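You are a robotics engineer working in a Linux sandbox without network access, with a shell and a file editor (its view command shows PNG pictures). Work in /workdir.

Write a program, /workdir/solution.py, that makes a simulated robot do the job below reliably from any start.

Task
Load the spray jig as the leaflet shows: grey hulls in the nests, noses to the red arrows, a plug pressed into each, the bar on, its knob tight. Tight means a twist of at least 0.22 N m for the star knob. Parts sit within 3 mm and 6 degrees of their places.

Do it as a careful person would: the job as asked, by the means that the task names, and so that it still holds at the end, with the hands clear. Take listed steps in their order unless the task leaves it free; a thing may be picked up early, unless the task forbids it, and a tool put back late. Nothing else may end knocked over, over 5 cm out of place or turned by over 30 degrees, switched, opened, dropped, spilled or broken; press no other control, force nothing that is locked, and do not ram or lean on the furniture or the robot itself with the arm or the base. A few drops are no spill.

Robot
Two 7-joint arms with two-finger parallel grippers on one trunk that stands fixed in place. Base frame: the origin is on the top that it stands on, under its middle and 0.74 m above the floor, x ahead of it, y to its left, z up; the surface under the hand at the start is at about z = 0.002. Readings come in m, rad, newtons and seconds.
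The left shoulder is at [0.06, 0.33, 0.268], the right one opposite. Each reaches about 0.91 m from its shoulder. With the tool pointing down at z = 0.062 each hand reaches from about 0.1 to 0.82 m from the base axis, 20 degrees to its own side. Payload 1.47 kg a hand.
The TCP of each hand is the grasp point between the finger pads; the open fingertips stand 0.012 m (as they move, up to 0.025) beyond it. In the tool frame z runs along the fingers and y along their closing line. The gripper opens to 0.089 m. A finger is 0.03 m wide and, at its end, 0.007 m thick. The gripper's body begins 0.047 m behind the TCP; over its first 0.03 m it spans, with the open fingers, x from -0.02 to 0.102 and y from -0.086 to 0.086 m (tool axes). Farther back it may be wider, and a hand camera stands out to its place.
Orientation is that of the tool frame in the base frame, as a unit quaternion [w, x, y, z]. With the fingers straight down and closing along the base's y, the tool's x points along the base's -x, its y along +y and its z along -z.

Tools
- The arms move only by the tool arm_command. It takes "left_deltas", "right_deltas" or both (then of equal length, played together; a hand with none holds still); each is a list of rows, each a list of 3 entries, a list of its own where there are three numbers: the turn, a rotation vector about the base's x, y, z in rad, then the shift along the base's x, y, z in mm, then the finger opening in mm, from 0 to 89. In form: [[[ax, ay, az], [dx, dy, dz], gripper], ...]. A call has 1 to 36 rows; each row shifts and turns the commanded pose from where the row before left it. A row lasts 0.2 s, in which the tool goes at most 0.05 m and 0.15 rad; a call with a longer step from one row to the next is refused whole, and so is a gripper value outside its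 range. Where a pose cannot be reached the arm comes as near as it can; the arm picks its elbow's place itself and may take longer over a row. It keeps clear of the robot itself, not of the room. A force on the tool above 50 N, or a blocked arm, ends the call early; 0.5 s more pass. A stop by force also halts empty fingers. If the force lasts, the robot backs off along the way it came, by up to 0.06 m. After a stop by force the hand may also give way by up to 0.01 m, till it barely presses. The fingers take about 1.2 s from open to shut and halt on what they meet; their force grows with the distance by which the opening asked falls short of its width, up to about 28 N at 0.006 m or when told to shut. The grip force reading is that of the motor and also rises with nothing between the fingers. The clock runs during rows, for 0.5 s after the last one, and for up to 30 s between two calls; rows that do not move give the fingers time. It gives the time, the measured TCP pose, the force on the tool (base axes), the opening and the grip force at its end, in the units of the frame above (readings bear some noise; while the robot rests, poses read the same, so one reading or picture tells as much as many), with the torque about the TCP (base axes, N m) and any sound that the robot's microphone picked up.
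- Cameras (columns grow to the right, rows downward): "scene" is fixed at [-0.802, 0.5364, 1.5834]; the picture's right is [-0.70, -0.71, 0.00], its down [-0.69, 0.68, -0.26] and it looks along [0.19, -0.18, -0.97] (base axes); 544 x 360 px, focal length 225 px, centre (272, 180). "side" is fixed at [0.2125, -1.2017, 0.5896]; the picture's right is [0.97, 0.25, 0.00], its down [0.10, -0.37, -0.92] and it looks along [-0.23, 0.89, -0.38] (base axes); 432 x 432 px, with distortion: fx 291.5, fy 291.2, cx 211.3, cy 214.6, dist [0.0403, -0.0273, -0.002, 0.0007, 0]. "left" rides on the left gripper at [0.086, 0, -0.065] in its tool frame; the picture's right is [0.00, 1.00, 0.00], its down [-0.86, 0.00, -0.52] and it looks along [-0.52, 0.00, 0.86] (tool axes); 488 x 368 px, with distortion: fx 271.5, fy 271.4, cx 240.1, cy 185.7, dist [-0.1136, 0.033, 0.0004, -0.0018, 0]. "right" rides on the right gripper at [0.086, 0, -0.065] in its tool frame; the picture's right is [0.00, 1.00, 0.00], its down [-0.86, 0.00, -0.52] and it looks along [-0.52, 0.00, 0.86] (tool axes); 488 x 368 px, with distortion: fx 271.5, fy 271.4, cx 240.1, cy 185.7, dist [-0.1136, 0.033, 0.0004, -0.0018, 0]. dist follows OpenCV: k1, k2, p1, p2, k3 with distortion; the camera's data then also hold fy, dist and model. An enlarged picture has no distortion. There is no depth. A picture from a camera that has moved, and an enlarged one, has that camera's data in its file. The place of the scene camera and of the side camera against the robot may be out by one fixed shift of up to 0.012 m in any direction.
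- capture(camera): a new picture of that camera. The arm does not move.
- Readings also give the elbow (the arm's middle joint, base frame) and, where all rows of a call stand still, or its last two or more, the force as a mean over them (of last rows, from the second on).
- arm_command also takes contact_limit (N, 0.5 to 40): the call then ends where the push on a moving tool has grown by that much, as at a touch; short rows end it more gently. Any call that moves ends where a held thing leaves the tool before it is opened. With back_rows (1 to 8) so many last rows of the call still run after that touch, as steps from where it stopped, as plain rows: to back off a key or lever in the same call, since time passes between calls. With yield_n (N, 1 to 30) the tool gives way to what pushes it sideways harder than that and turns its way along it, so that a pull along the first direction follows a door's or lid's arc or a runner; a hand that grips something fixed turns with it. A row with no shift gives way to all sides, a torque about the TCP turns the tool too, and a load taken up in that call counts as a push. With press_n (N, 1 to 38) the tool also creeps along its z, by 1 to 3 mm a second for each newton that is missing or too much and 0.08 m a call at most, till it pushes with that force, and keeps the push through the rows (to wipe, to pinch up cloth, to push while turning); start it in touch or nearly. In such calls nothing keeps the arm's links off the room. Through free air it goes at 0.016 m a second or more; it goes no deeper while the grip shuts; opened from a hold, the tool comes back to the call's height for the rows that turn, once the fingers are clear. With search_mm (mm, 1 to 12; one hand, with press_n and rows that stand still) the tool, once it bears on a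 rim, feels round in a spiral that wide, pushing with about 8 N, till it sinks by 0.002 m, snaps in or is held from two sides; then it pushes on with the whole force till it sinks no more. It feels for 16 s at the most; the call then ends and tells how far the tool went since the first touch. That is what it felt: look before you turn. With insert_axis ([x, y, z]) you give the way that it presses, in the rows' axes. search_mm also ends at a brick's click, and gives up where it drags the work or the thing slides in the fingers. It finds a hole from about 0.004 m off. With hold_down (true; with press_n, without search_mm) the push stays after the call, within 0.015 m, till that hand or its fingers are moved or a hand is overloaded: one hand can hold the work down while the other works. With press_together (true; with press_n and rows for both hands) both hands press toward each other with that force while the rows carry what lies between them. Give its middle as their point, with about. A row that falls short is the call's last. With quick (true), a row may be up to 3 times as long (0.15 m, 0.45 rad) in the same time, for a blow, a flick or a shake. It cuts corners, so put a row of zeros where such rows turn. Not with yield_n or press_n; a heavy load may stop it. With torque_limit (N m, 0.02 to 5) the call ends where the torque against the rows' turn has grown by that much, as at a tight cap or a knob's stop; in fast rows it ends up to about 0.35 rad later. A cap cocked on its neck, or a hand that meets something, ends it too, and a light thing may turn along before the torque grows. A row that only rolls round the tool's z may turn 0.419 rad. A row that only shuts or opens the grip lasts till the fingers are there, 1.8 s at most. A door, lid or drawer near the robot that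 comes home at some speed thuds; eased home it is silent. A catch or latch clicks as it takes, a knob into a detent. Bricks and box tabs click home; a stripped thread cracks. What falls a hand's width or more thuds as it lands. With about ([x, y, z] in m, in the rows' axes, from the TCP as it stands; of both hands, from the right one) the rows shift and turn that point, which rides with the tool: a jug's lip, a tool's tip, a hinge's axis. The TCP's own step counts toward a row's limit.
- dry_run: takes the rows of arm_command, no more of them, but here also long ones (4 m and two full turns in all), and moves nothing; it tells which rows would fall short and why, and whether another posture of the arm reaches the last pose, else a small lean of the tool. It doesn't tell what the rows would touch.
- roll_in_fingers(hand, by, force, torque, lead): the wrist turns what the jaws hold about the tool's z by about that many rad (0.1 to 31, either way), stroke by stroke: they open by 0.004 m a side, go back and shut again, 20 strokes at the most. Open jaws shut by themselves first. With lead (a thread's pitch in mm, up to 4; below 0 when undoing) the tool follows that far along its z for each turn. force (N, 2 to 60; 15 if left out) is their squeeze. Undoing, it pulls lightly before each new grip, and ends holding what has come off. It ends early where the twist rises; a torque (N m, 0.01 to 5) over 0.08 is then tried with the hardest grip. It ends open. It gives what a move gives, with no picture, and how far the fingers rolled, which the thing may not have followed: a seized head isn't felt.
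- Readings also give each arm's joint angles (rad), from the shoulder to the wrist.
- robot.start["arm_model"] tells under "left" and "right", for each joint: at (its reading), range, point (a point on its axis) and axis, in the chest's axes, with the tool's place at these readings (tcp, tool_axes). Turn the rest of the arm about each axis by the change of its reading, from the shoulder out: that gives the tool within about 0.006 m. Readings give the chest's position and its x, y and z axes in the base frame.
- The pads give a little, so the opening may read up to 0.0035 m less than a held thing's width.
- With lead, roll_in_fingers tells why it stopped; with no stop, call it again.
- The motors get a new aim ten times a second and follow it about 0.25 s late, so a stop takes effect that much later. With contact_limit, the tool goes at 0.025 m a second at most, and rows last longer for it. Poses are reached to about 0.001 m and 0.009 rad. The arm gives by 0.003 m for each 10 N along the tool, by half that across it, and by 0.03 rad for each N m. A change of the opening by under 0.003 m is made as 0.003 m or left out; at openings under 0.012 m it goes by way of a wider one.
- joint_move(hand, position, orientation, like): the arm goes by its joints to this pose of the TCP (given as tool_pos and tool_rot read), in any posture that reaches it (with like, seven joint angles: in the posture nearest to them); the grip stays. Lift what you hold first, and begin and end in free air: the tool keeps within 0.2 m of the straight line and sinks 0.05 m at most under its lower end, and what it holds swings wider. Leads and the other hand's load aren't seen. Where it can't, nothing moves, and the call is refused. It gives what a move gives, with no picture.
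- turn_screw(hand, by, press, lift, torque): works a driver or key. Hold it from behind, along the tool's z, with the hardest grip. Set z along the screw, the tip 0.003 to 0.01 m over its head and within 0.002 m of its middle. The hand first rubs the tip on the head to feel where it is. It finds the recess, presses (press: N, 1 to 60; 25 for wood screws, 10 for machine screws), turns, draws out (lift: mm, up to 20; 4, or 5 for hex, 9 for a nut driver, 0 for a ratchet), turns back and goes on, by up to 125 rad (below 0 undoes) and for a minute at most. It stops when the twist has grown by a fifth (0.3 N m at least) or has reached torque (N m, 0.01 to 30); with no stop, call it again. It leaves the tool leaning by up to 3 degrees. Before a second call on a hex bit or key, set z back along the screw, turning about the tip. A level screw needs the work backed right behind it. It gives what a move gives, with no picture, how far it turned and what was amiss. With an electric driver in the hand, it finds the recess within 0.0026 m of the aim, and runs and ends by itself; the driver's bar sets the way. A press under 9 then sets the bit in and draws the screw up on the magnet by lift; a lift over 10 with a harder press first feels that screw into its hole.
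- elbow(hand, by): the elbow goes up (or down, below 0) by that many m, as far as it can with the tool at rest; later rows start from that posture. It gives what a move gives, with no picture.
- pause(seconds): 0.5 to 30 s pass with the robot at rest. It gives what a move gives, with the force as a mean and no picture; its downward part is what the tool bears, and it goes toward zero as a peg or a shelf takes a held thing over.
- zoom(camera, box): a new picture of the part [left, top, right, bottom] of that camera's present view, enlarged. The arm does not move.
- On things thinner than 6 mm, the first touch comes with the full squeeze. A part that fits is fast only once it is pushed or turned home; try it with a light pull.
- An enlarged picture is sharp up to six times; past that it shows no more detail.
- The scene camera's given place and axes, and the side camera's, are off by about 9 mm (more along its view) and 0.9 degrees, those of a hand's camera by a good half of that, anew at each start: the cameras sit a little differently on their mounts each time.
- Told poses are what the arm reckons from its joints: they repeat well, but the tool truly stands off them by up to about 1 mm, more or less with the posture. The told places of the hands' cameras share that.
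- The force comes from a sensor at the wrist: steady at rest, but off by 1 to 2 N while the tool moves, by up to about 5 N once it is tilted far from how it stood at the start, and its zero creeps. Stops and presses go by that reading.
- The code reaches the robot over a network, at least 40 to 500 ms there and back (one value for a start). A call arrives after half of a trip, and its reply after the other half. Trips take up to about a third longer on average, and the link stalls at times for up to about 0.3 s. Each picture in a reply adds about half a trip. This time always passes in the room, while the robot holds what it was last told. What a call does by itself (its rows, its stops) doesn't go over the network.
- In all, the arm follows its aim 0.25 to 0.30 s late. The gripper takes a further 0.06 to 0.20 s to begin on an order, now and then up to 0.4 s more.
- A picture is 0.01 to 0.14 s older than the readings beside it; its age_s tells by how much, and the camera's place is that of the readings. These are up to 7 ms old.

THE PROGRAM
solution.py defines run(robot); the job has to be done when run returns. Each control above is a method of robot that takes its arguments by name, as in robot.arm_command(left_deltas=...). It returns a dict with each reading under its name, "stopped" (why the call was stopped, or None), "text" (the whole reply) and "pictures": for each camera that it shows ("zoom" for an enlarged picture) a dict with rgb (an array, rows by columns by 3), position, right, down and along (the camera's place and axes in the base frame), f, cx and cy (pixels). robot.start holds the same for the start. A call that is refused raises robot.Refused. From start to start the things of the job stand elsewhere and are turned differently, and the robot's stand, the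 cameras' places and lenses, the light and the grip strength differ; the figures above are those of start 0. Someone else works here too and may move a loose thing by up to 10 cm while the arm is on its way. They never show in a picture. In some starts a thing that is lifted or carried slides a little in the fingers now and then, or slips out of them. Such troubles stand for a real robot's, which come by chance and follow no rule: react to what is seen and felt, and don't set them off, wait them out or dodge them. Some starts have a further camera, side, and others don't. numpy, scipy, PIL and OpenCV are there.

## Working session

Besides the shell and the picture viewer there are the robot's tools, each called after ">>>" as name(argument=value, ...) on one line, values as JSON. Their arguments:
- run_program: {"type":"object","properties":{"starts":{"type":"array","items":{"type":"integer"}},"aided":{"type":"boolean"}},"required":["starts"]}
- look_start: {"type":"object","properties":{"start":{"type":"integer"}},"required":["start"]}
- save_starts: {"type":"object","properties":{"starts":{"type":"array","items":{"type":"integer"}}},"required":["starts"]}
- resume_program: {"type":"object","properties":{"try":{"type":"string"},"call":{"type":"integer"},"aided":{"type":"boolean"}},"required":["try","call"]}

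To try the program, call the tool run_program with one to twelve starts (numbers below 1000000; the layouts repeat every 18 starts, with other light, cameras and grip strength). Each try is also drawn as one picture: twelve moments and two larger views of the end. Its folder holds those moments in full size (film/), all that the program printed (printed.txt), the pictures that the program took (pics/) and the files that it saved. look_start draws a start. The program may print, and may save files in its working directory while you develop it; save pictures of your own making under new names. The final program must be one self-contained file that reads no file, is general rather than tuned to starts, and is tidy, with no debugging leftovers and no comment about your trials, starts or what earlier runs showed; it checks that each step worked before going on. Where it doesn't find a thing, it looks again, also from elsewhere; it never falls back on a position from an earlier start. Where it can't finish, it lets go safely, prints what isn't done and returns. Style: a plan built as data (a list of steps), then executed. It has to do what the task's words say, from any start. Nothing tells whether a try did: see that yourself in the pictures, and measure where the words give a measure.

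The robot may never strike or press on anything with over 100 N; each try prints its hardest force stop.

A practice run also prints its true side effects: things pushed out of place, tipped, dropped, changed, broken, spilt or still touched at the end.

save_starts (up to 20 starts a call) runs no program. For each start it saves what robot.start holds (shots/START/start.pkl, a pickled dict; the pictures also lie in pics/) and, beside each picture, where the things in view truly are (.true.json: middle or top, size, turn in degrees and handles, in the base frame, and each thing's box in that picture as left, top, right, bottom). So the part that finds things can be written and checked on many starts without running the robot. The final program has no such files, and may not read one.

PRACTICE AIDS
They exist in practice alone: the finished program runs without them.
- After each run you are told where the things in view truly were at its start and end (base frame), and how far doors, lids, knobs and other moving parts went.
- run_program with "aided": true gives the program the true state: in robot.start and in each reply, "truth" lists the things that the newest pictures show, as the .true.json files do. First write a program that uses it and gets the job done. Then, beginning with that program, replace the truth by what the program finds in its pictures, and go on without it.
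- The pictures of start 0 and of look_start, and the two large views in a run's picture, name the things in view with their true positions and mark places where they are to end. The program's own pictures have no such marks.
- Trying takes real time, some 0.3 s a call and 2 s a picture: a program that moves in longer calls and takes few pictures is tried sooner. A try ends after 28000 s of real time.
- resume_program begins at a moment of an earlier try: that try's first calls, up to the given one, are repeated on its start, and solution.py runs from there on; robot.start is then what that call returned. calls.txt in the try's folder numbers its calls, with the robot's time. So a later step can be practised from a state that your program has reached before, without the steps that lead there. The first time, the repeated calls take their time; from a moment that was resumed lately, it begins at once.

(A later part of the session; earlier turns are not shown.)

```bash
cd /workdir && cat src/c_fit.py src/d_shapes.py vt.py t_f.py dev.py
```

```text
# ---------------------------------------------------------------- fitting shapes to pictures

# Edge points, each with the direction along the edge and the one across it. A "line" is thin
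# and dark, a "hole" is dark on its inner side, an "outline" is a solid's edge against the room.
Edges = namedtuple("Edges", "kind points along across")


def lines(segments, z):
    points, along = [], []
    for start, end in np.array(segments, float) * MM:
        count = max(2, round(np.linalg.norm(end - start) / (2 * MM)))
        points += [(*point, z) for point in np.linspace(start, end, count)]
        along += [(*unit(end - start), 0)] * count
    return Edges("line", np.array(points), np.array(along), np.cross(along, UP))


def holes(radius, z, xs=(0,)):
    outward = np.tile(ring(1, 0, round(radius * 6000)), (len(xs), 1))
    middles = np.repeat([(x, 0, z) for x in xs], len(outward) // len(xs), axis=0)
    return Edges("hole", middles + radius * outward, np.cross(UP, outward), outward)


def outlines(solids, view):
    """The edges that convex solids, given as point clouds, show against their background."""
    pixels = [view.project(solid).astype(np.float32) for solid in solids]
    corners = [cv2.convexHull(shown, returnPoints=False)[:, 0] for shown in pixels]
    for index, solid in enumerate(solids):
        loop = solid[np.r_[corners[index], corners[index][0]]]
        way = np.r_[0, np.cumsum(np.linalg.norm(np.diff(loop, axis=0), axis=1))]
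        stations = np.arange(0.5 * MM, way[-1], max(1.2 * MM, way[-1] / 250))
        side = np.searchsorted(way, stations) - 1
        along = unit(loop[side + 1] - loop[side])
        points = loop[side] + along * (stations - way[side])[:, None]
        keep = np.ones(len(points), bool)
        for other in set(range(len(solids))) - {index}:
            polygon = pixels[other][corners[other]]
            keep &= [cv2.pointPolygonTest(polygon, tuple(pixel), True) < -1
                     for pixel in view.project(points)]
        if keep.any():
            across = np.cross(along, points - view.eye)
            yield Edges("outline", points[keep], along[keep], across[keep])


def edges_in_view(shape, pose, view):
    """The edges of a shape at that pose which face the camera."""
    if shape.colour:
        yield from outlines([carry(pose, solid) for solid in shape.solids], view)
    if (view.eye - pose[:3, 3]) @ pose[:3, 2] > 0:
        for kind, points, along, across in shape.marks:
            points, axes = carry(pose, points), pose[:3, :3].T
            along, across = along @ axes, across @ axes
            near = np.sum(across * unit(view.eye - points), axis=1) > -0.25
            keep = near if kind == "hole" else slice(None)
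            yield Edges(kind, points[keep], along[keep], across[keep])


def measure(shape, edges, view, reach):
    """Search across each edge point for the edge itself: (points, normals, offsets, found)."""
    rays = edges.points - view.eye
    normals = unit(np.cross(edges.along, rays))
    normals *= np.sign(np.sum(normals * edges.across, axis=1))[:, None]
    blur = max(np.median(np.linalg.norm(rays, axis=1)) / view.focal[0], 0.25 * MM)
    step = blur / 2
    count = int(reach / step) + 1
    offsets = np.arange(-count - 6, count + 7) * step
    grid = edges.points[:, None] + offsets[:, None] * normals[:, None]
    image = view.channels[shape.colour if edges.kind == "outline" else "light"]
    profile = np.mean([view.sample(image, grid + shift * edges.along[:, None])
                       for shift in (-0.6 * MM, 0, 0.6 * MM)], axis=0)
    if edges.kind == "line":
        response, least = 4 * gaussian_filter1d(profile, 2, order=2), 0.4
    else:
        sign = 1 if edges.kind == "hole" else -1
        response, least = 2 * sign * gaussian_filter1d(profile, 2, order=1), 1.5
    free = view.sample(view.free, grid) > 0.99
    response = np.where(free[:, :-6] & free[:, 6:], response[:, 3:-3], 0)[:, 2:-2]
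    offsets = offsets[5:-5]
    best = 1 + np.argmax((response * np.exp(-0.3 * (offsets / reach) ** 2))[:, 1:-1], axis=1)
    before, peak, after = (response[np.arange(len(best)), best + k] for k in (-1, 0, 1))
    fine = np.clip((before - after) / np.minimum(2 * (before - 2 * peak + after), -1e-6), -1, 1)
    shown = free[:, count + 3] & free[:, count + 9]
    found = (peak > least) & (peak >= 0.9 * np.maximum(before, after))
    return edges.points[shown], normals[shown], (offsets[best] + fine * step)[shown], found[shown]


def measure_all(shape, pose, views, reach):
    parts = [measure(shape, edges, view, reach) for view in views
             for edges in edges_in_view(shape, pose, view) if len(edges.points)]
    empty = np.zeros((0, 3)), np.zeros((0, 3)), np.zeros(0), np.zeros(0, bool)
    return [np.concatenate(column) for column in zip(empty, *parts)]


def agreement(shape, pose, view):
    """The share of a shape's visible edges that the picture shows where the pose has them."""
    _, _, offsets, found = measure_all(shape, pose, [view], 2 * MM)
    slack = 0.35 * MM + 0.4 * np.linalg.norm(pose[:3, 3] - view.eye) / view.focal[0]
    return np.sum(found & (abs(offsets) < slack)) / max(len(found), 35)


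def fit(shape, pose, views, slack, axes=np.eye(3), reach=4 * MM):
    """Refine a pose. `slack` is how far it may be off along and about each of `axes`."""
    slack, total = np.array(slack), np.zeros(6)
    for reach in (reach, reach, 3 * MM, 2 * MM, 1.5 * MM, 1.5 * MM):
        points, normals, offsets, found = measure_all(shape, pose, views, reach)
        points, normals, offsets = points[found], normals[found], offsets[found]
        pivot = carry(pose, shape.middle)
        slope = np.c_[normals @ axes, np.cross(points - pivot, normals) @ axes] * slack
        change = np.zeros(6)
        for scale in (reach, reach / 2, reach / 4, reach / 4):
            weight = 1 / (1 + ((offsets - slope @ change) / scale) ** 2) ** 2 / (1 * MM) ** 2
            change = np.linalg.solve(slope.T * weight @ slope + np.eye(6),
                                     slope.T * weight @ offsets - total)
        total += change
        shift, spin = (change * slack).reshape(2, 3) @ axes.T
        pose = frame(pivot + shift, turn(*spin)) @ frame(-pivot) @ pose
    return pose


@dataclass(eq=False)
class Shape:
    """A part as the cameras see it. Its origin is on its underside, on its hole or axis."""
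    name: str
    solids: list
    colour: str = None
    marks: list = field(default_factory=list)

    @property
    def middle(self):
        return np.array([0, 0, np.vstack(self.solids)[:, 2].max() / 2])

DECK = 21.5 * MM
HULL = Shape("hull", [box((-0.055, 0.045), (-0.0247, 0.0247), (0, DECK))], None,
    [holes(10.7 * MM, DECK),
     lines([((-50, y), (22, y)) for y in (-17.7, 17.7)] + [((-38.2, -15), (-38.2, 15))]
           + [((x, 19 * s), (x, 23 * s)) for x in (-43.3, -31.2, -16.3, -3.3, 10.7) for s in (-1, 1)], DECK)])
PLUG = Shape("plug", [np.r_[ring(0.012, 0.018), ring(0.013, 0.017), ring(0.013, 0.0063)],
                      np.r_[ring(0.0104, 0.006), ring(0.0102, 0.004), ring(0.0085, 0)]], "red")
BAR = Shape("bar", [box((-0.18, 0.18), (-0.01, 0.01), (0, 0.012))], "blue", [holes(4.9 * MM, 0.012, (-0.1685, 0, 0.1685))])
KNOB = Shape("knob", [np.r_[ring(0.0162, 0.021, lobe=0.0011), ring(0.0174, 0.019, lobe=0.0012), ring(0.0174, 0.008, lobe=0.0012)],
                      np.r_[ring(0.0092, 0.008), ring(0.0092, 0)]], "dark")
import pickle,glob
for f in sorted(glob.glob('/workdir/src/[a-e]_*.py')): exec(compile(open(f).read(),f,'exec'))
np.set_printoptions(precision=4,suppress=True,linewidth=170)
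def mkview(p,d):
    r=p['read'];h=p['cam'];q=r[h+'_tool_rot']
    return View(p,frame(r[h+'_tool_pos'],Rotation.from_quat([*q[1:],q[0]]).as_matrix()),r[h+'_gripper_width'],d)
def draw(view,items=(),sc=2,crop=None,text=''):
    im=cv2.resize(view.rgb,None,fx=sc,fy=sc,interpolation=cv2.INTER_CUBIC).clip(0,255).astype(np.uint8)
    cs,_=cv2.findContours(cv2.resize(view.free,None,fx=sc,fy=sc).astype(np.uint8),cv2.RETR_LIST,cv2.CHAIN_APPROX_SIMPLE); cv2.drawContours(im,cs,-1,(0,160,160),1)
    for shape,pose in items:
        P,N,o,f=measure_all(shape,pose,[view],2*MM)
        for uv,oo,ff in zip(view.project(P),o,f):
            c=(0,255,0) if ff and abs(oo)<0.6*MM else (255,0,255)
            cv2.circle(im,tuple(((uv+.5)*sc-.5).round().astype(int)),1,c,-1)
    if crop is not None:
        c=(view.project(np.array(crop[0]))*sc).astype(int); w=crop[1]
        im=cv2.getRectSubPix(im,(w,w),(float(c[0]),float(c[1])))
    cv2.putText(im,text,(3,14),0,0.45,(255,255,0),1)
    return im
def sheet(ims,cols,out='a.png'):
    h=max(i.shape[0] for i in ims);w=max(i.shape[1] for i in ims)
    ims=[np.pad(i,((0,h-i.shape[0]),(0,w-i.shape[1]),(0,0))) for i in ims]
    while len(ims)%cols: ims.append(ims[0]*0)
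    cv2.imwrite('/workdir/'+out,np.vstack([np.hstack(ims[i:i+cols]) for i in range(0,len(ims),cols)])[:,:,::-1])
def show(pose): 
    return f"{(pose[:3,3]*1000).round(1)} yaw {np.degrees(heading(pose[:3,0])):.1f} up {np.degrees(pose[:2,2]).round(1)}"
exec(open('vt.py').read())
import time
d=np.load('d0.npy')[:6]
S=pickle.load(open('runs/006_start0/shots.pkl','rb')); ims=[]
def T(i,shape,p,yaw,inhand):
    v=mkview(S[i],d); t=time.time()
    if inhand: p=v.tool[:3,3]+p
    p0=frame(p,turn(z=yaw*DEG))
    if inhand: pose=fit(shape,p0,[v],(5*MM,1*MM,5*MM,0.005,0.15,0.02*(shape is not PLUG)),v.tool[:3,:3])
    else: pose=fit(shape,p0,[v],(5*MM,5*MM,2*MM,0,0,0.1*(shape is not PLUG)))
    print(i,shape.name,show(pose),'d',((pose-p0)[:3,3]*1000).round(1),round(agreement(shape,pose,v),2),round(time.time()-t,2))
    ims.append(draw(v,[(shape,pose)],2,(carry(pose,shape.middle),400),str(i)))
T(0,HULL,[-0.025,-0.0026,-0.029],186,1);T(1,HULL,[-0.025,0,-0.029],180,1);T(5,HULL,[-0.025,0,-0.029],180,1)
T(3,HULL,[0.315,-0.061,0.010],180,0);T(7,HULL,[0.315,0.012,0.010],180,0)
T(8,PLUG,[0,0,-0.0343],0,1);T(9,PLUG,[0,0,-0.0343],0,1);T(11,PLUG,[0.315,-0.061,0.0242],0,0)
T(12,BAR,[0.438,0.065,0.002],-96,0);T(14,BAR,[0,0,-0.027],-90,1);T(16,BAR,[0.315,0.058,0.043],-90,0)
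T(17,KNOB,[0.158,-0.115,0],157+30,0);T(18,KNOB,[0,0,-0.0335],157+30,1);T(21,KNOB,[0,0,-0.0335],180+30,1)
sheet(ims,4)
import numpy as np, os, pickle, time
from scipy.spatial.transform import Rotation as Rot
def q2R(q): return Rot.from_quat([q[1],q[2],q[3],q[0]]).as_matrix()
def down(yaw=0,pitch=0):
    return Rot.from_euler('z',np.radians(yaw)).as_matrix()@Rot.from_euler('y',np.radians(pitch)).as_matrix()@np.diag([-1.,1,-1])
class B:
    def __init__(s,r):
        s.r=r; s.last=r.start; s.shots=[]; s.g={h:r.start[h+'_gripper_width']*1000 for h in('left','right')}
    def pose(s,h): return np.array(s.last[h+'_tool_pos']),q2R(s.last[h+'_tool_rot'])
    def show(s,h,tag=''):
        l=s.last
        extra={k:v for k,v in l.items() if not k.startswith(('left','right','chest','stop')) and k not in('text','pictures','truth','time_s','stopped')}
        if tag or l['stopped'] or extra: print(tag,l['time_s'],l[h+'_tool_pos'],'F',l[h+'_contact_force'],'T',l[h+'_wrist_torque'],'w',l[h+'_gripper_width'],l[h+'_grasp_force'],l['stopped'] or '',extra or '')
    def go(s,h,p,R=None,g=None,step=0.04,still=0,**k):
        p0,R0=s.pose(h)
        if g is not None: s.g[h]=g
        rv=Rot.from_matrix(R@R0.T).as_rotvec() if R is not None else np.zeros(3); d=np.array(p)-p0
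        n=int(max(1,np.ceil(np.linalg.norm(d)/step),np.ceil(np.linalg.norm(rv)/0.13)))
        s.rel(h,d*1000,rv,n,still,**k)
    def rel(s,h,d,rv=(0,0,0),n=1,still=0,g=None,tag='',**k):
        if g is not None: s.g[h]=g
        t=np.linspace(0,1,n+1)[:,None]
        A=np.diff(np.round(t*np.array(rv,float),3),axis=0); D=np.diff(np.round(t*np.array(d,float),1),axis=0)
        rows=[[a.tolist(),x.tolist(),s.g[h]] for a,x in zip(A,D)]+[[[0,0,0],[0,0,0],s.g[h]]]*still
        s.last=s.r.arm_command(**{h+'_deltas':rows},**k); s.show(h,tag)
    def grip(s,h,g): s.rel(h,[0,0,0],g=g)
    def cap(s,c,tag=''):
        r=s.r.capture(camera=c); p=dict(r['pictures'][c]); p.update(tag=tag,cam=c,read={k:v for k,v in s.last.items() if k not in('pictures','text')}); s.shots.append(p); return p
    def zoom(s,c,box,tag=''):
        r=s.r.zoom(camera=c,box=[int(b) for b in box]); p=dict(r['pictures']['zoom']); p.update(tag=tag,cam=c,read={k:v for k,v in s.last.items() if k not in('pictures','text')}); s.shots.append(p); return p
    def zoomat(s,c,pic,P,k=4,tag=''):
        d=np.array(P)-pic['position']; x=d@pic['right']/(d@pic['along']); y=d@pic['down']/(d@pic['along'])
        r2=x*x+y*y; m=1-0.1136*r2+0.033*r2*r2
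        u=pic['cx']+pic['f']*x*m; v=pic['cy']+pic['f']*y*m
        w,h=488/k/2,368/k/2
        u=np.clip(u,w,488-w); v=np.clip(v,h,368-h)
        return s.zoom(c,[u-w,v-h,u+w,v+h],tag)
    def save(s): pickle.dump(s.shots,open('shots.pkl','wb'))
```

```bash
cd /workdir && cat t_list.py t_mont.py pm.py; python3 t_list.py 0 1 2; ls start0/pics shots/0 shots/0/pics
```

```text
import json,glob,pickle,sys
for i in map(int,sys.argv[1:]):
    s=pickle.load(open(f'shots/{i}/start.pkl','rb'))
    t=json.load(open(f'shots/{i}/pics/000_right.true.json'))
    print('==',i,s['left_tool_pos'],s['right_tool_pos'],s['chest position'],list(s['pictures']), round(s['pictures']['left']['f']),round(s['pictures']['right']['f']))
    print('   '+' | '.join(f"{x['name'].split()[-1]} {x['centre'][0]:.3f},{x['centre'][1]:.3f} {x['yaw']:.0f}"+(f" {x['size']}" if i in (0,1) or x['name'] in('clamp bar',) or 'jig' in x['name'] else '') for x in t['things']))
import pickle,sys,numpy as np,cv2
out=sys.argv[1]
ims=[]
for i in map(int,sys.argv[2:]):
    s=pickle.load(open(f'shots/{i}/start.pkl','rb'))
    r=np.hstack([cv2.resize(s['pictures'][c]['rgb'],(488,368)) for c in('right','left','scene')]).copy()
    cv2.putText(r,str(i),(5,25),0,1,(255,255,0),2)
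    ims.append(r)
cv2.imwrite(out,np.vstack(ims)[:,:,::-1])
import sys,cv2,numpy as np,pickle
# usage: pm.py shots.pkl out cols scale idx...
S=pickle.load(open(sys.argv[1],'rb'))
out,cols,sc=sys.argv[2],int(sys.argv[3]),float(sys.argv[4])
idx=[int(a) for a in sys.argv[5:]] or range(len(S))
ims=[]
for i in idx:
    im=S[i]['rgb'][:,:,::-1]
    im=cv2.resize(im,(int(488*sc),int(368*sc)),interpolation=cv2.INTER_CUBIC if sc>1 else cv2.INTER_AREA).copy()
    cv2.putText(im,f"{i} {S[i].get('tag','')}",(3,14),0,0.5,(0,255,255),1)
    ims.append(im)
while len(ims)%cols: ims.append(ims[0]*0)
cv2.imwrite(out,np.vstack([np.hstack(ims[i:i+cols]) for i in range(0,len(ims),cols)]))
== 0 [0.3669, 0.2823, 0.3701] [0.3182, -0.0384, 0.3719] [-0.0001, 0.0001, 0.2681] ['scene', 'right', 'left', 'side'] 272 272
   hull 0.313,0.486 -70 [0.05, 0.104, 0.022] | hull 0.338,0.408 -75 [0.05, 0.104, 0.022] | hull 0.456,-0.237 100 [0.05, 0.104, 0.022] | hull 0.468,-0.318 -84 [0.05, 0.104, 0.022] | bar 0.438,0.065 -96 [0.36, 0.02, 0.012] | plug 0.224,0.372 -72 [0.026, 0.026, 0.018] | plug 0.338,-0.254 -82 [0.026, 0.026, 0.018] | plug 0.349,-0.335 -82 [0.026, 0.026, 0.018] | knob 0.158,-0.115 157 [0.037, 0.032, 0.021] | tray 0.283,0.434 -72 [0.19, 0.26, 0.011] | leaflet 0.599,0.060 -91 [0.42, 0.193, 0.265]
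== 1 [0.4118, 0.2113, 0.2818] [0.3644, -0.1431, 0.3501] [0.0002, -0.0002, 0.2682] ['scene', 'right', 'left', 'side'] 272 272
   hull 0.370,0.366 -111 [0.05, 0.104, 0.022] | hull 0.338,0.291 -116 [0.05, 0.104, 0.022] | hull 0.380,-0.288 103 [0.05, 0.104, 0.022] | hull 0.395,-0.369 -81 [0.05, 0.104, 0.022] | bar 0.455,-0.004 -87 [0.36, 0.02, 0.012] | plug 0.262,-0.311 -79 [0.026, 0.026, 0.018] | plug 0.277,-0.391 -79 [0.026, 0.026, 0.018] | knob 0.022,-0.182 49 [0.037, 0.032, 0.021] | tray 0.312,0.346 -113 [0.19, 0.26, 0.011] | leaflet 0.598,0.010 -90 [0.42, 0.193, 0.265] | tray 0.343,-0.337 -79 [0.19, 0.26, 0.011]
== 2 [0.3713, 0.1245, 0.3608] [0.4119, -0.2119, 0.2636] [0.0, 0.0002, 0.2683] ['scene', 'right', 'left', 'side'] 272 272
   hull 0.367,0.358 -63 | hull 0.402,0.283 -68 | hull 0.344,-0.356 97 | hull 0.351,-0.438 -87 | bar 0.485,-0.109 -89 [0.36, 0.02, 0.012] | plug 0.259,0.307 -65 | plug 0.293,0.233 -65 | plug 0.224,-0.366 -85 | plug 0.231,-0.448 -85 | knob 0.224,0.022 -175 | tray 0.303,-0.401 -85 | leaflet 0.647,0.000 -89 | tray 0.344,0.302 -65
shots/0:
pics
start.pkl

shots/0/pics:
000_left.json
000_left.png
000_left.true.json
000_right.json
000_right.png
000_right.true.json
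000_scene.json
000_scene.png
000_scene.true.json
000_side.json
000_side.png
000_side.true.json

start0/pics:
000_left.json
000_left.png
000_right.json
000_right.png
000_scene.json
000_scene.png
000_side.json
000_side.png
```

View /workdir/start0/pics/000_scene.png

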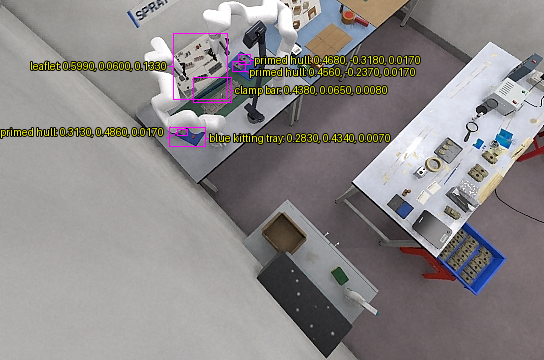

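View /workdir/start0/pics/000_right.png

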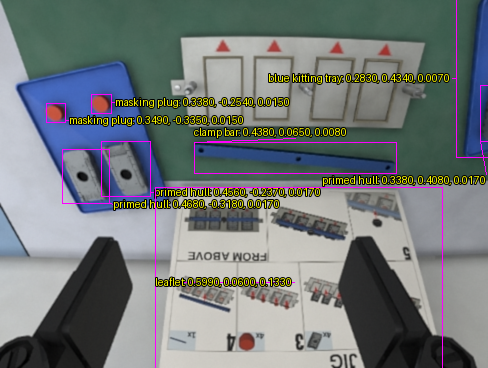

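```bash
cd /workdir && python3 t_list.py 3 4 5 6 7 8 9 10 11 12 13 14 15 16 17 && python3 - <<'E'
import pickle,numpy as np,cv2
ims=[]
for i in range(18):
    s=pickle.load(open(f'shots/{i}/start.pkl','rb'))
    r=np.hstack([cv2.resize(s['pictures'][c]['rgb'],(326,246),interpolation=cv2.INTER_AREA) for c in('right','left')]).copy()
    cv2.putText(r,str(i),(5,25),0,1,(255,255,0),2)
    ims.append(r)
cv2.imwrite('a.png',np.vstack([np.hstack(ims[i:i+3]) for i in range(0,18,3)])[:,:,::-1])
E
```

```text
== 3 [0.4611, 0.2578, 0.3191] [0.4392, -0.1454, 0.2919] [0.0, 0.0001, 0.268] ['scene', 'right', 'left', 'side'] 272 272
   hull 0.348,0.384 -97 | hull 0.335,0.304 -102 | hull 0.355,-0.275 102 | hull 0.369,-0.356 -82 | bar 0.510,0.041 -91 [0.36, 0.02, 0.012] | plug 0.230,0.404 -99 | plug 0.217,0.323 -99 | plug 0.237,-0.295 -80 | plug 0.251,-0.376 -80 | knob 0.178,0.058 75 | leaflet 0.643,-0.027 -88 | tray 0.318,-0.323 -80 | tray 0.297,0.351 -99
== 4 [0.3619, 0.1496, 0.3648] [0.423, -0.1889, 0.2944] [-0.0001, -0.0002, 0.2681] ['scene', 'right', 'left', 'side'] 272 272
   hull 0.348,0.402 -95 | hull 0.338,0.321 -100 | hull 0.370,-0.316 83 | hull 0.357,-0.397 -101 | bar 0.453,-0.014 -84 [0.36, 0.02, 0.012] | plug 0.229,0.417 -97 | plug 0.219,0.335 -97 | plug 0.252,-0.297 -99 | plug 0.238,-0.378 -99 | knob 0.192,-0.136 -145 | leaflet 0.601,-0.035 -90 | tray 0.319,-0.350 -99 | tray 0.299,0.367 -97
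== 5 [0.381, 0.0866, 0.3167] [0.3331, -0.2066, 0.3695] [-0.0001, 0.0001, 0.2679] ['scene', 'right', 'left', 'side'] 272 272
   hull 0.366,0.371 -86 | hull 0.368,0.289 -91 | hull 0.387,-0.374 91 | hull 0.385,-0.456 -93 | bar 0.503,-0.081 -89 [0.36, 0.02, 0.012] | plug 0.246,0.367 -88 | plug 0.248,0.285 -88 | plug 0.267,-0.371 -91 | plug 0.265,-0.453 -91 | knob 0.125,0.032 24 | tray 0.322,0.328 -88 | leaflet 0.641,-0.120 -91 | tray 0.341,-0.414 -91
== 6 [0.3779, 0.1029, 0.2942] [0.4003, -0.2322, 0.2907] [0.0, -0.0, 0.2681] ['scene', 'right', 'left', 'side'] 272 272
   hull 0.418,0.328 -82 | hull 0.426,0.246 -87 | hull 0.324,-0.352 84 | hull 0.312,-0.433 -100 | bar 0.462,-0.058 -89 [0.36, 0.02, 0.012] | plug 0.299,0.316 -84 | plug 0.307,0.234 -84 | plug 0.205,-0.334 -98 | plug 0.193,-0.415 -98 | knob 0.188,-0.129 15 | tray 0.377,0.282 -84 | tray 0.274,-0.386 -98 | leaflet 0.638,-0.049 -89
== 7 [0.3543, 0.167, 0.3613] [0.3578, -0.1589, 0.3294] [0.0, -0.0001, 0.2679] ['scene', 'right', 'left', 'side'] 272 272
   hull 0.334,0.429 -63 | hull 0.369,0.355 -68 | hull 0.365,-0.310 79 | hull 0.346,-0.390 -105 | bar 0.503,0.003 -92 [0.36, 0.02, 0.012] | plug 0.226,0.377 -65 | plug 0.261,0.303 -65 | plug 0.248,-0.283 -103 | plug 0.229,-0.363 -103 | knob 0.205,-0.043 175 | leaflet 0.638,-0.090 -89 | tray 0.312,-0.340 -103 | tray 0.311,0.372 -65
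== 8 [0.4142, 0.2068, 0.3042] [0.4242, -0.1861, 0.3034] [-0.0002, -0.0001, 0.2681] ['scene', 'right', 'left', 'side'] 272 272
   hull 0.473,0.425 -72 | hull 0.497,0.346 -77 | hull 0.432,-0.316 85 | hull 0.421,-0.397 -99 | bar 0.480,-0.011 -94 [0.36, 0.02, 0.012] | plug 0.358,0.391 -74 | plug 0.382,0.312 -74 | plug 0.313,-0.300 -97 | plug 0.302,-0.381 -97 | knob 0.159,-0.034 150 | tray 0.382,-0.350 -97 | tray 0.442,0.373 -74 | leaflet 0.639,-0.009 -90
== 9 [0.4262, 0.3277, 0.2759] [0.4922, -0.0249, 0.3652] [-0.0001, 0.0002, 0.268] ['scene', 'right', 'left', 'side'] 272 272
   hull 0.321,0.483 -77 | hull 0.336,0.403 -82 | hull 0.479,-0.179 92 | hull 0.479,-0.261 -92 | bar 0.478,0.139 -89 [0.36, 0.02, 0.012] | plug 0.203,0.461 -79 | plug 0.219,0.380 -79 | plug 0.359,-0.180 -90 | plug 0.359,-0.262 -90 | knob 0.108,-0.020 122 | tray 0.285,0.434 -79 | leaflet 0.638,0.142 -89 | tray 0.434,-0.220 -90
== 10 [0.4493, 0.1104, 0.2724] [0.3452, -0.1847, 0.3679] [-0.0, 0.0001, 0.2681] ['scene', 'right', 'left', 'side'] 272 272
   hull 0.387,0.362 -72 | hull 0.409,0.283 -77 | hull 0.352,-0.315 97 | hull 0.359,-0.397 -87 | bar 0.484,-0.023 -92 [0.36, 0.02, 0.012] | plug 0.293,0.250 -74 | plug 0.233,-0.325 -85 | plug 0.240,-0.407 -85 | knob 0.239,0.006 32 | leaflet 0.642,-0.041 -91 | tray 0.354,0.310 -74 | tray 0.311,-0.360 -85
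== 11 [0.4134, 0.2079, 0.269] [0.3768, -0.1066, 0.2973] [-0.0001, 0.0, 0.2682] ['scene', 'right', 'left', 'side'] 272 272
   hull 0.336,0.397 -105 | hull 0.313,0.319 -110 | hull 0.445,-0.335 70 | hull 0.415,-0.411 -114 | bar 0.501,0.068 -95 [0.36, 0.02, 0.012] | plug 0.334,-0.290 -112 | plug 0.303,-0.366 -112 | knob 0.179,-0.230 5 | tray 0.281,0.371 -107 | leaflet 0.648,0.010 -90 | tray 0.388,-0.356 -112
== 12 [0.3843, 0.074, 0.3266] [0.3867, -0.2541, 0.353] [-0.0001, -0.0, 0.268] ['scene', 'right', 'left', 'side'] 272 272
   hull 0.353,0.381 -68 | hull 0.382,0.304 -73 | hull 0.334,-0.384 69 | hull 0.303,-0.460 -115 | bar 0.468,-0.057 -90 [0.36, 0.02, 0.012] | plug 0.241,0.339 -70 | plug 0.269,0.262 -70 | plug 0.224,-0.338 -113 | plug 0.192,-0.413 -113 | knob 0.210,-0.090 -47 | leaflet 0.637,-0.057 -89 | tray 0.277,-0.404 -113 | tray 0.325,0.327 -70
== 13 [0.3913, 0.5075, 0.287] [0.4626, -0.0094, 0.3461] [0.0001, -0.0, 0.2679] ['scene', 'right', 'left', 'side'] 272 272
   hull 0.288,0.566 -69 | hull 0.314,0.488 -74 | hull 0.399,-0.154 96 | hull 0.404,-0.236 -88 | bar 0.491,0.253 -94 [0.36, 0.02, 0.012] | plug 0.201,0.449 -71 | plug 0.279,-0.162 -86 | plug 0.284,-0.244 -86 | knob 0.141,0.087 -145 | tray 0.259,0.512 -71 | leaflet 0.642,0.137 -92 | tray 0.357,-0.198 -86
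== 14 [0.3786, 0.101, 0.3226] [0.4204, -0.1939, 0.3169] [-0.0002, -0.0001, 0.2681] ['scene', 'right', 'left', 'side'] 272 272
   hull 0.483,0.363 -73 | hull 0.504,0.284 -78 | hull 0.329,-0.331 108 | hull 0.352,-0.409 -76 | bar 0.506,-0.027 -90 [0.36, 0.02, 0.012] | plug 0.367,0.332 -75 | plug 0.388,0.253 -75 | plug 0.214,-0.364 -74 | plug 0.237,-0.443 -74 | knob 0.164,-0.175 143 | leaflet 0.648,-0.040 -90 | tray 0.297,-0.383 -74 | tray 0.450,0.312 -75
== 15 [0.4531, 0.0944, 0.2692] [0.3971, -0.2375, 0.2676] [-0.0, 0.0001, 0.2683] ['scene', 'right', 'left', 'side'] 272 272
   hull 0.323,0.361 -59 | hull 0.363,0.289 -64 | hull 0.313,-0.334 94 | hull 0.316,-0.416 -90 | bar 0.481,-0.068 101 [0.36, 0.02, 0.012] | plug 0.218,0.302 -61 | plug 0.258,0.231 -61 | plug 0.193,-0.338 -88 | plug 0.196,-0.420 -88 | knob 0.247,-0.221 -116 | leaflet 0.644,-0.036 -88 | tray 0.269,-0.377 -88 | tray 0.303,0.303 -61
== 16 [0.3729, 0.1192, 0.3061] [0.4257, -0.1824, 0.309] [0.0, 0.0001, 0.2679] ['scene', 'right', 'left', 'side'] 272 272
   hull 0.356,0.379 -67 | hull 0.386,0.303 -72 | hull 0.467,-0.321 93 | hull 0.468,-0.403 -91 | bar 0.479,-0.062 -92 [0.36, 0.02, 0.012] | plug 0.244,0.336 -69 | plug 0.274,0.259 -69 | plug 0.347,-0.322 -89 | plug 0.348,-0.404 -89 | knob 0.180,0.094 -95 | leaflet 0.637,-0.010 -89 | tray 0.422,-0.362 -89 | tray 0.329,0.325 -69
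== 17 [0.2402, 0.5621, 0.2717] [0.3815, -0.0895, 0.2856] [0.0, 0.0001, 0.2681] ['scene', 'right', 'left', 'side'] 272 272
   hull 0.301,0.467 -60 | hull 0.340,0.395 -65 | hull 0.416,-0.267 90 | hull 0.413,-0.349 -94 | bar 0.493,0.087 -83 [0.36, 0.02, 0.012] | plug 0.196,0.411 -62 | plug 0.234,0.339 -62 | plug 0.296,-0.263 -92 | plug 0.294,-0.345 -92 | knob 0.229,0.202 82 | tray 0.281,0.410 -62 | leaflet 0.648,0.028 -90 | tray 0.370,-0.307 -92
```

View /workdir/a.png

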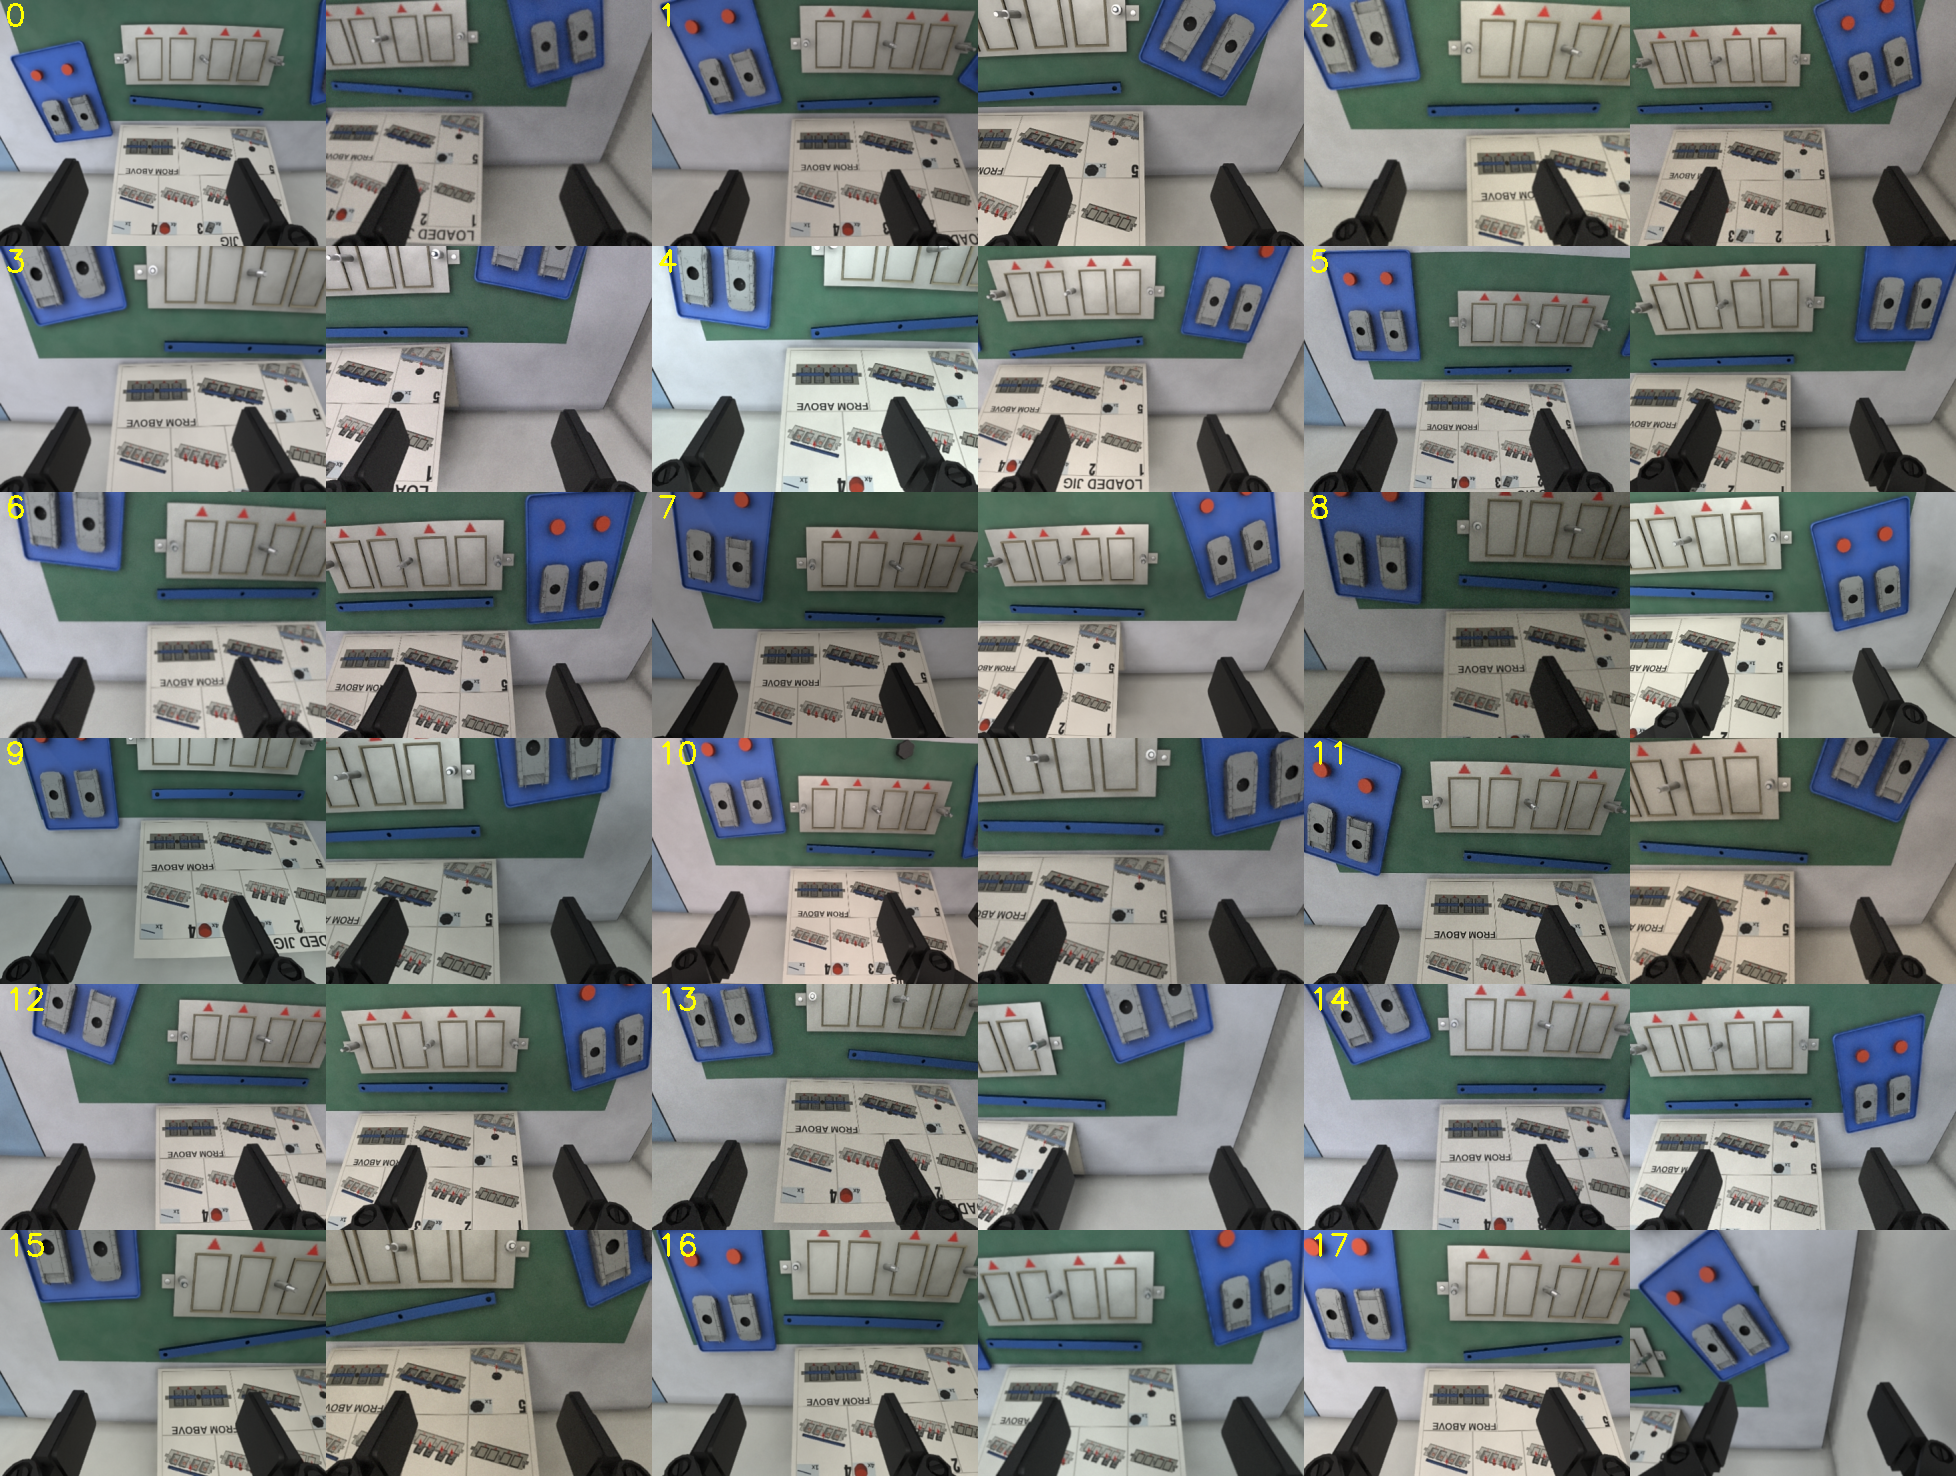

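```bash
cd /workdir && python3 - <<'E'
exec(open('vt.py').read())
S=pickle.load(open('runs/009_start0/shots.pkl','rb'))
for i,s in enumerate(S): print(i,s['tag'],s['cam'],round(s['f']),s['read']['right_tool_pos'])
s=pickle.load(open('shots/0/start.pkl','rb'))
print(s.keys())
for h in ('left','right'):
  m=s['arm_model'][h]
  print(m)
E
python3 pm.py runs/009_start0/shots.pkl a.png 4 1
```

```text
0 hull right 468 [0.472, -0.3577, 0.12]
1 hull right 468 [0.4628, -0.2671, 0.1155]
2 hull right 468 [0.5181, -0.3127, 0.1146]
3 hull right 468 [0.4285, -0.3223, 0.1198]
4 hull right 468 [0.473, -0.3606, 0.1192]
5 hull right 468 [0.4644, -0.3177, 0.1276]
6 plug right 1616 [0.3383, -0.3354, 0.1174]
7 plug right 1609 [0.4183, -0.3279, 0.097]
8 plug right 1629 [0.3587, -0.3232, 0.1214]
9 knob right 1350 [0.1585, -0.1369, 0.1309]
10 knob right 1344 [0.222, -0.078, 0.0906]
11 knob right 1345 [0.2255, -0.143, 0.0904]
12 knob right 1345 [0.1724, -0.1208, 0.1183]
13 bar right 1345 [0.4377, 0.0244, 0.1138]
14 bar right 1344 [0.4381, 0.0899, 0.1188]
15 bar right 1345 [0.4205, -0.1427, 0.1142]
16 bar right 1344 [0.4203, -0.0787, 0.1188]
17 leaf right 245 [0.5267, -0.2299, 0.2414]
18 leaf right 245 [0.4926, -0.2482, 0.2696]
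dict_keys(['stopped', 'text', 'time_s', 'left_tool_pos', 'left_tool_rot', 'left_contact_force', 'left_wrist_torque', 'left_gripper_width', 'left_grasp_force', 'left_joint angles', 'left_elbow', 'right_tool_pos', 'right_tool_rot', 'right_contact_force', 'right_wrist_torque', 'right_gripper_width', 'right_grasp_force', 'right_joint angles', 'right_elbow', 'chest position', 'chest axes', 'pictures', 'arm_model'])
{'at': [0.84823, -0.64455, -0.4592, 2.12808, -0.2693, 1.60605, -2.67978], 'range': [[-3.05433, 3.05433], [-2.02458, 2.05949], [-3.05433, 3.05433], [-0.05236, 3.15905], [-3.05433, 3.05433], [-1.65806, 3.10669], [-3.05433, 3.05433]], 'point': [[0.06, 0.33, 0.0], [0.06, 0.33, 0.0], [-0.0564, 0.462, 0.2343], [-0.0141, 0.4492, 0.2625], [0.2992, 0.3162, 0.349], [0.2992, 0.3162, 0.349], [0.3671, 0.2823, 0.2519]], 'axis': [[0.0, 0.0, -1.0], [0.7501, 0.6614, 0.0], [0.3973, -0.4506, -0.7994], [0.4381, 0.8586, -0.2662], [-0.8945, 0.4458, -0.0343], [0.446, 0.895, -0.0003], [0.001, -0.0001, 1.0]], 'slides': [False, False, False, False, False, False, False], 'tcp': [0.367, 0.2823, 0.1021], 'tool_axes': [[-1.0, 0.0004, 0.001], [0.0004, 1.0, 0.0001], [-0.001, 0.0001, -1.0]]}
{'at': [0.72257, -0.29025, 0.10193, 1.9244, 0.02967, 1.50692, -2.32303], 'range': [[-3.05433, 3.05433], [-2.02458, 2.05949], [-3.05433, 3.05433], [-0.05236, 3.15905], [-3.05433, 3.05433], [-1.65806, 3.10669], [-3.05433, 3.05433]], 'point': [[0.06, -0.33, 0.0], [0.06, -0.33, 0.0], [-0.0029, -0.3855, 0.2808], [0.0311, -0.3484, 0.2957], [0.2664, -0.0936, 0.3509], [0.2664, -0.0936, 0.3509], [0.3183, -0.0382, 0.2538]], 'axis': [[0.0, 0.0, 1.0], [-0.6613, 0.7502, 0.0], [-0.2147, -0.1893, 0.9582], [-0.731, 0.6817, -0.0291], [0.682, 0.7285, -0.0647], [-0.73, 0.6834, 0.0004], [-0.0008, -0.0003, -1.0]], 'slides': [False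, False, False, False, False, False, False], 'tcp': [0.3182, -0.0382, 0.104], 'tool_axes': [[-1.0, 0.0002, 0.0008], [0.0002, 1.0, -0.0003], [-0.0008, -0.0003, -1.0]]}
```

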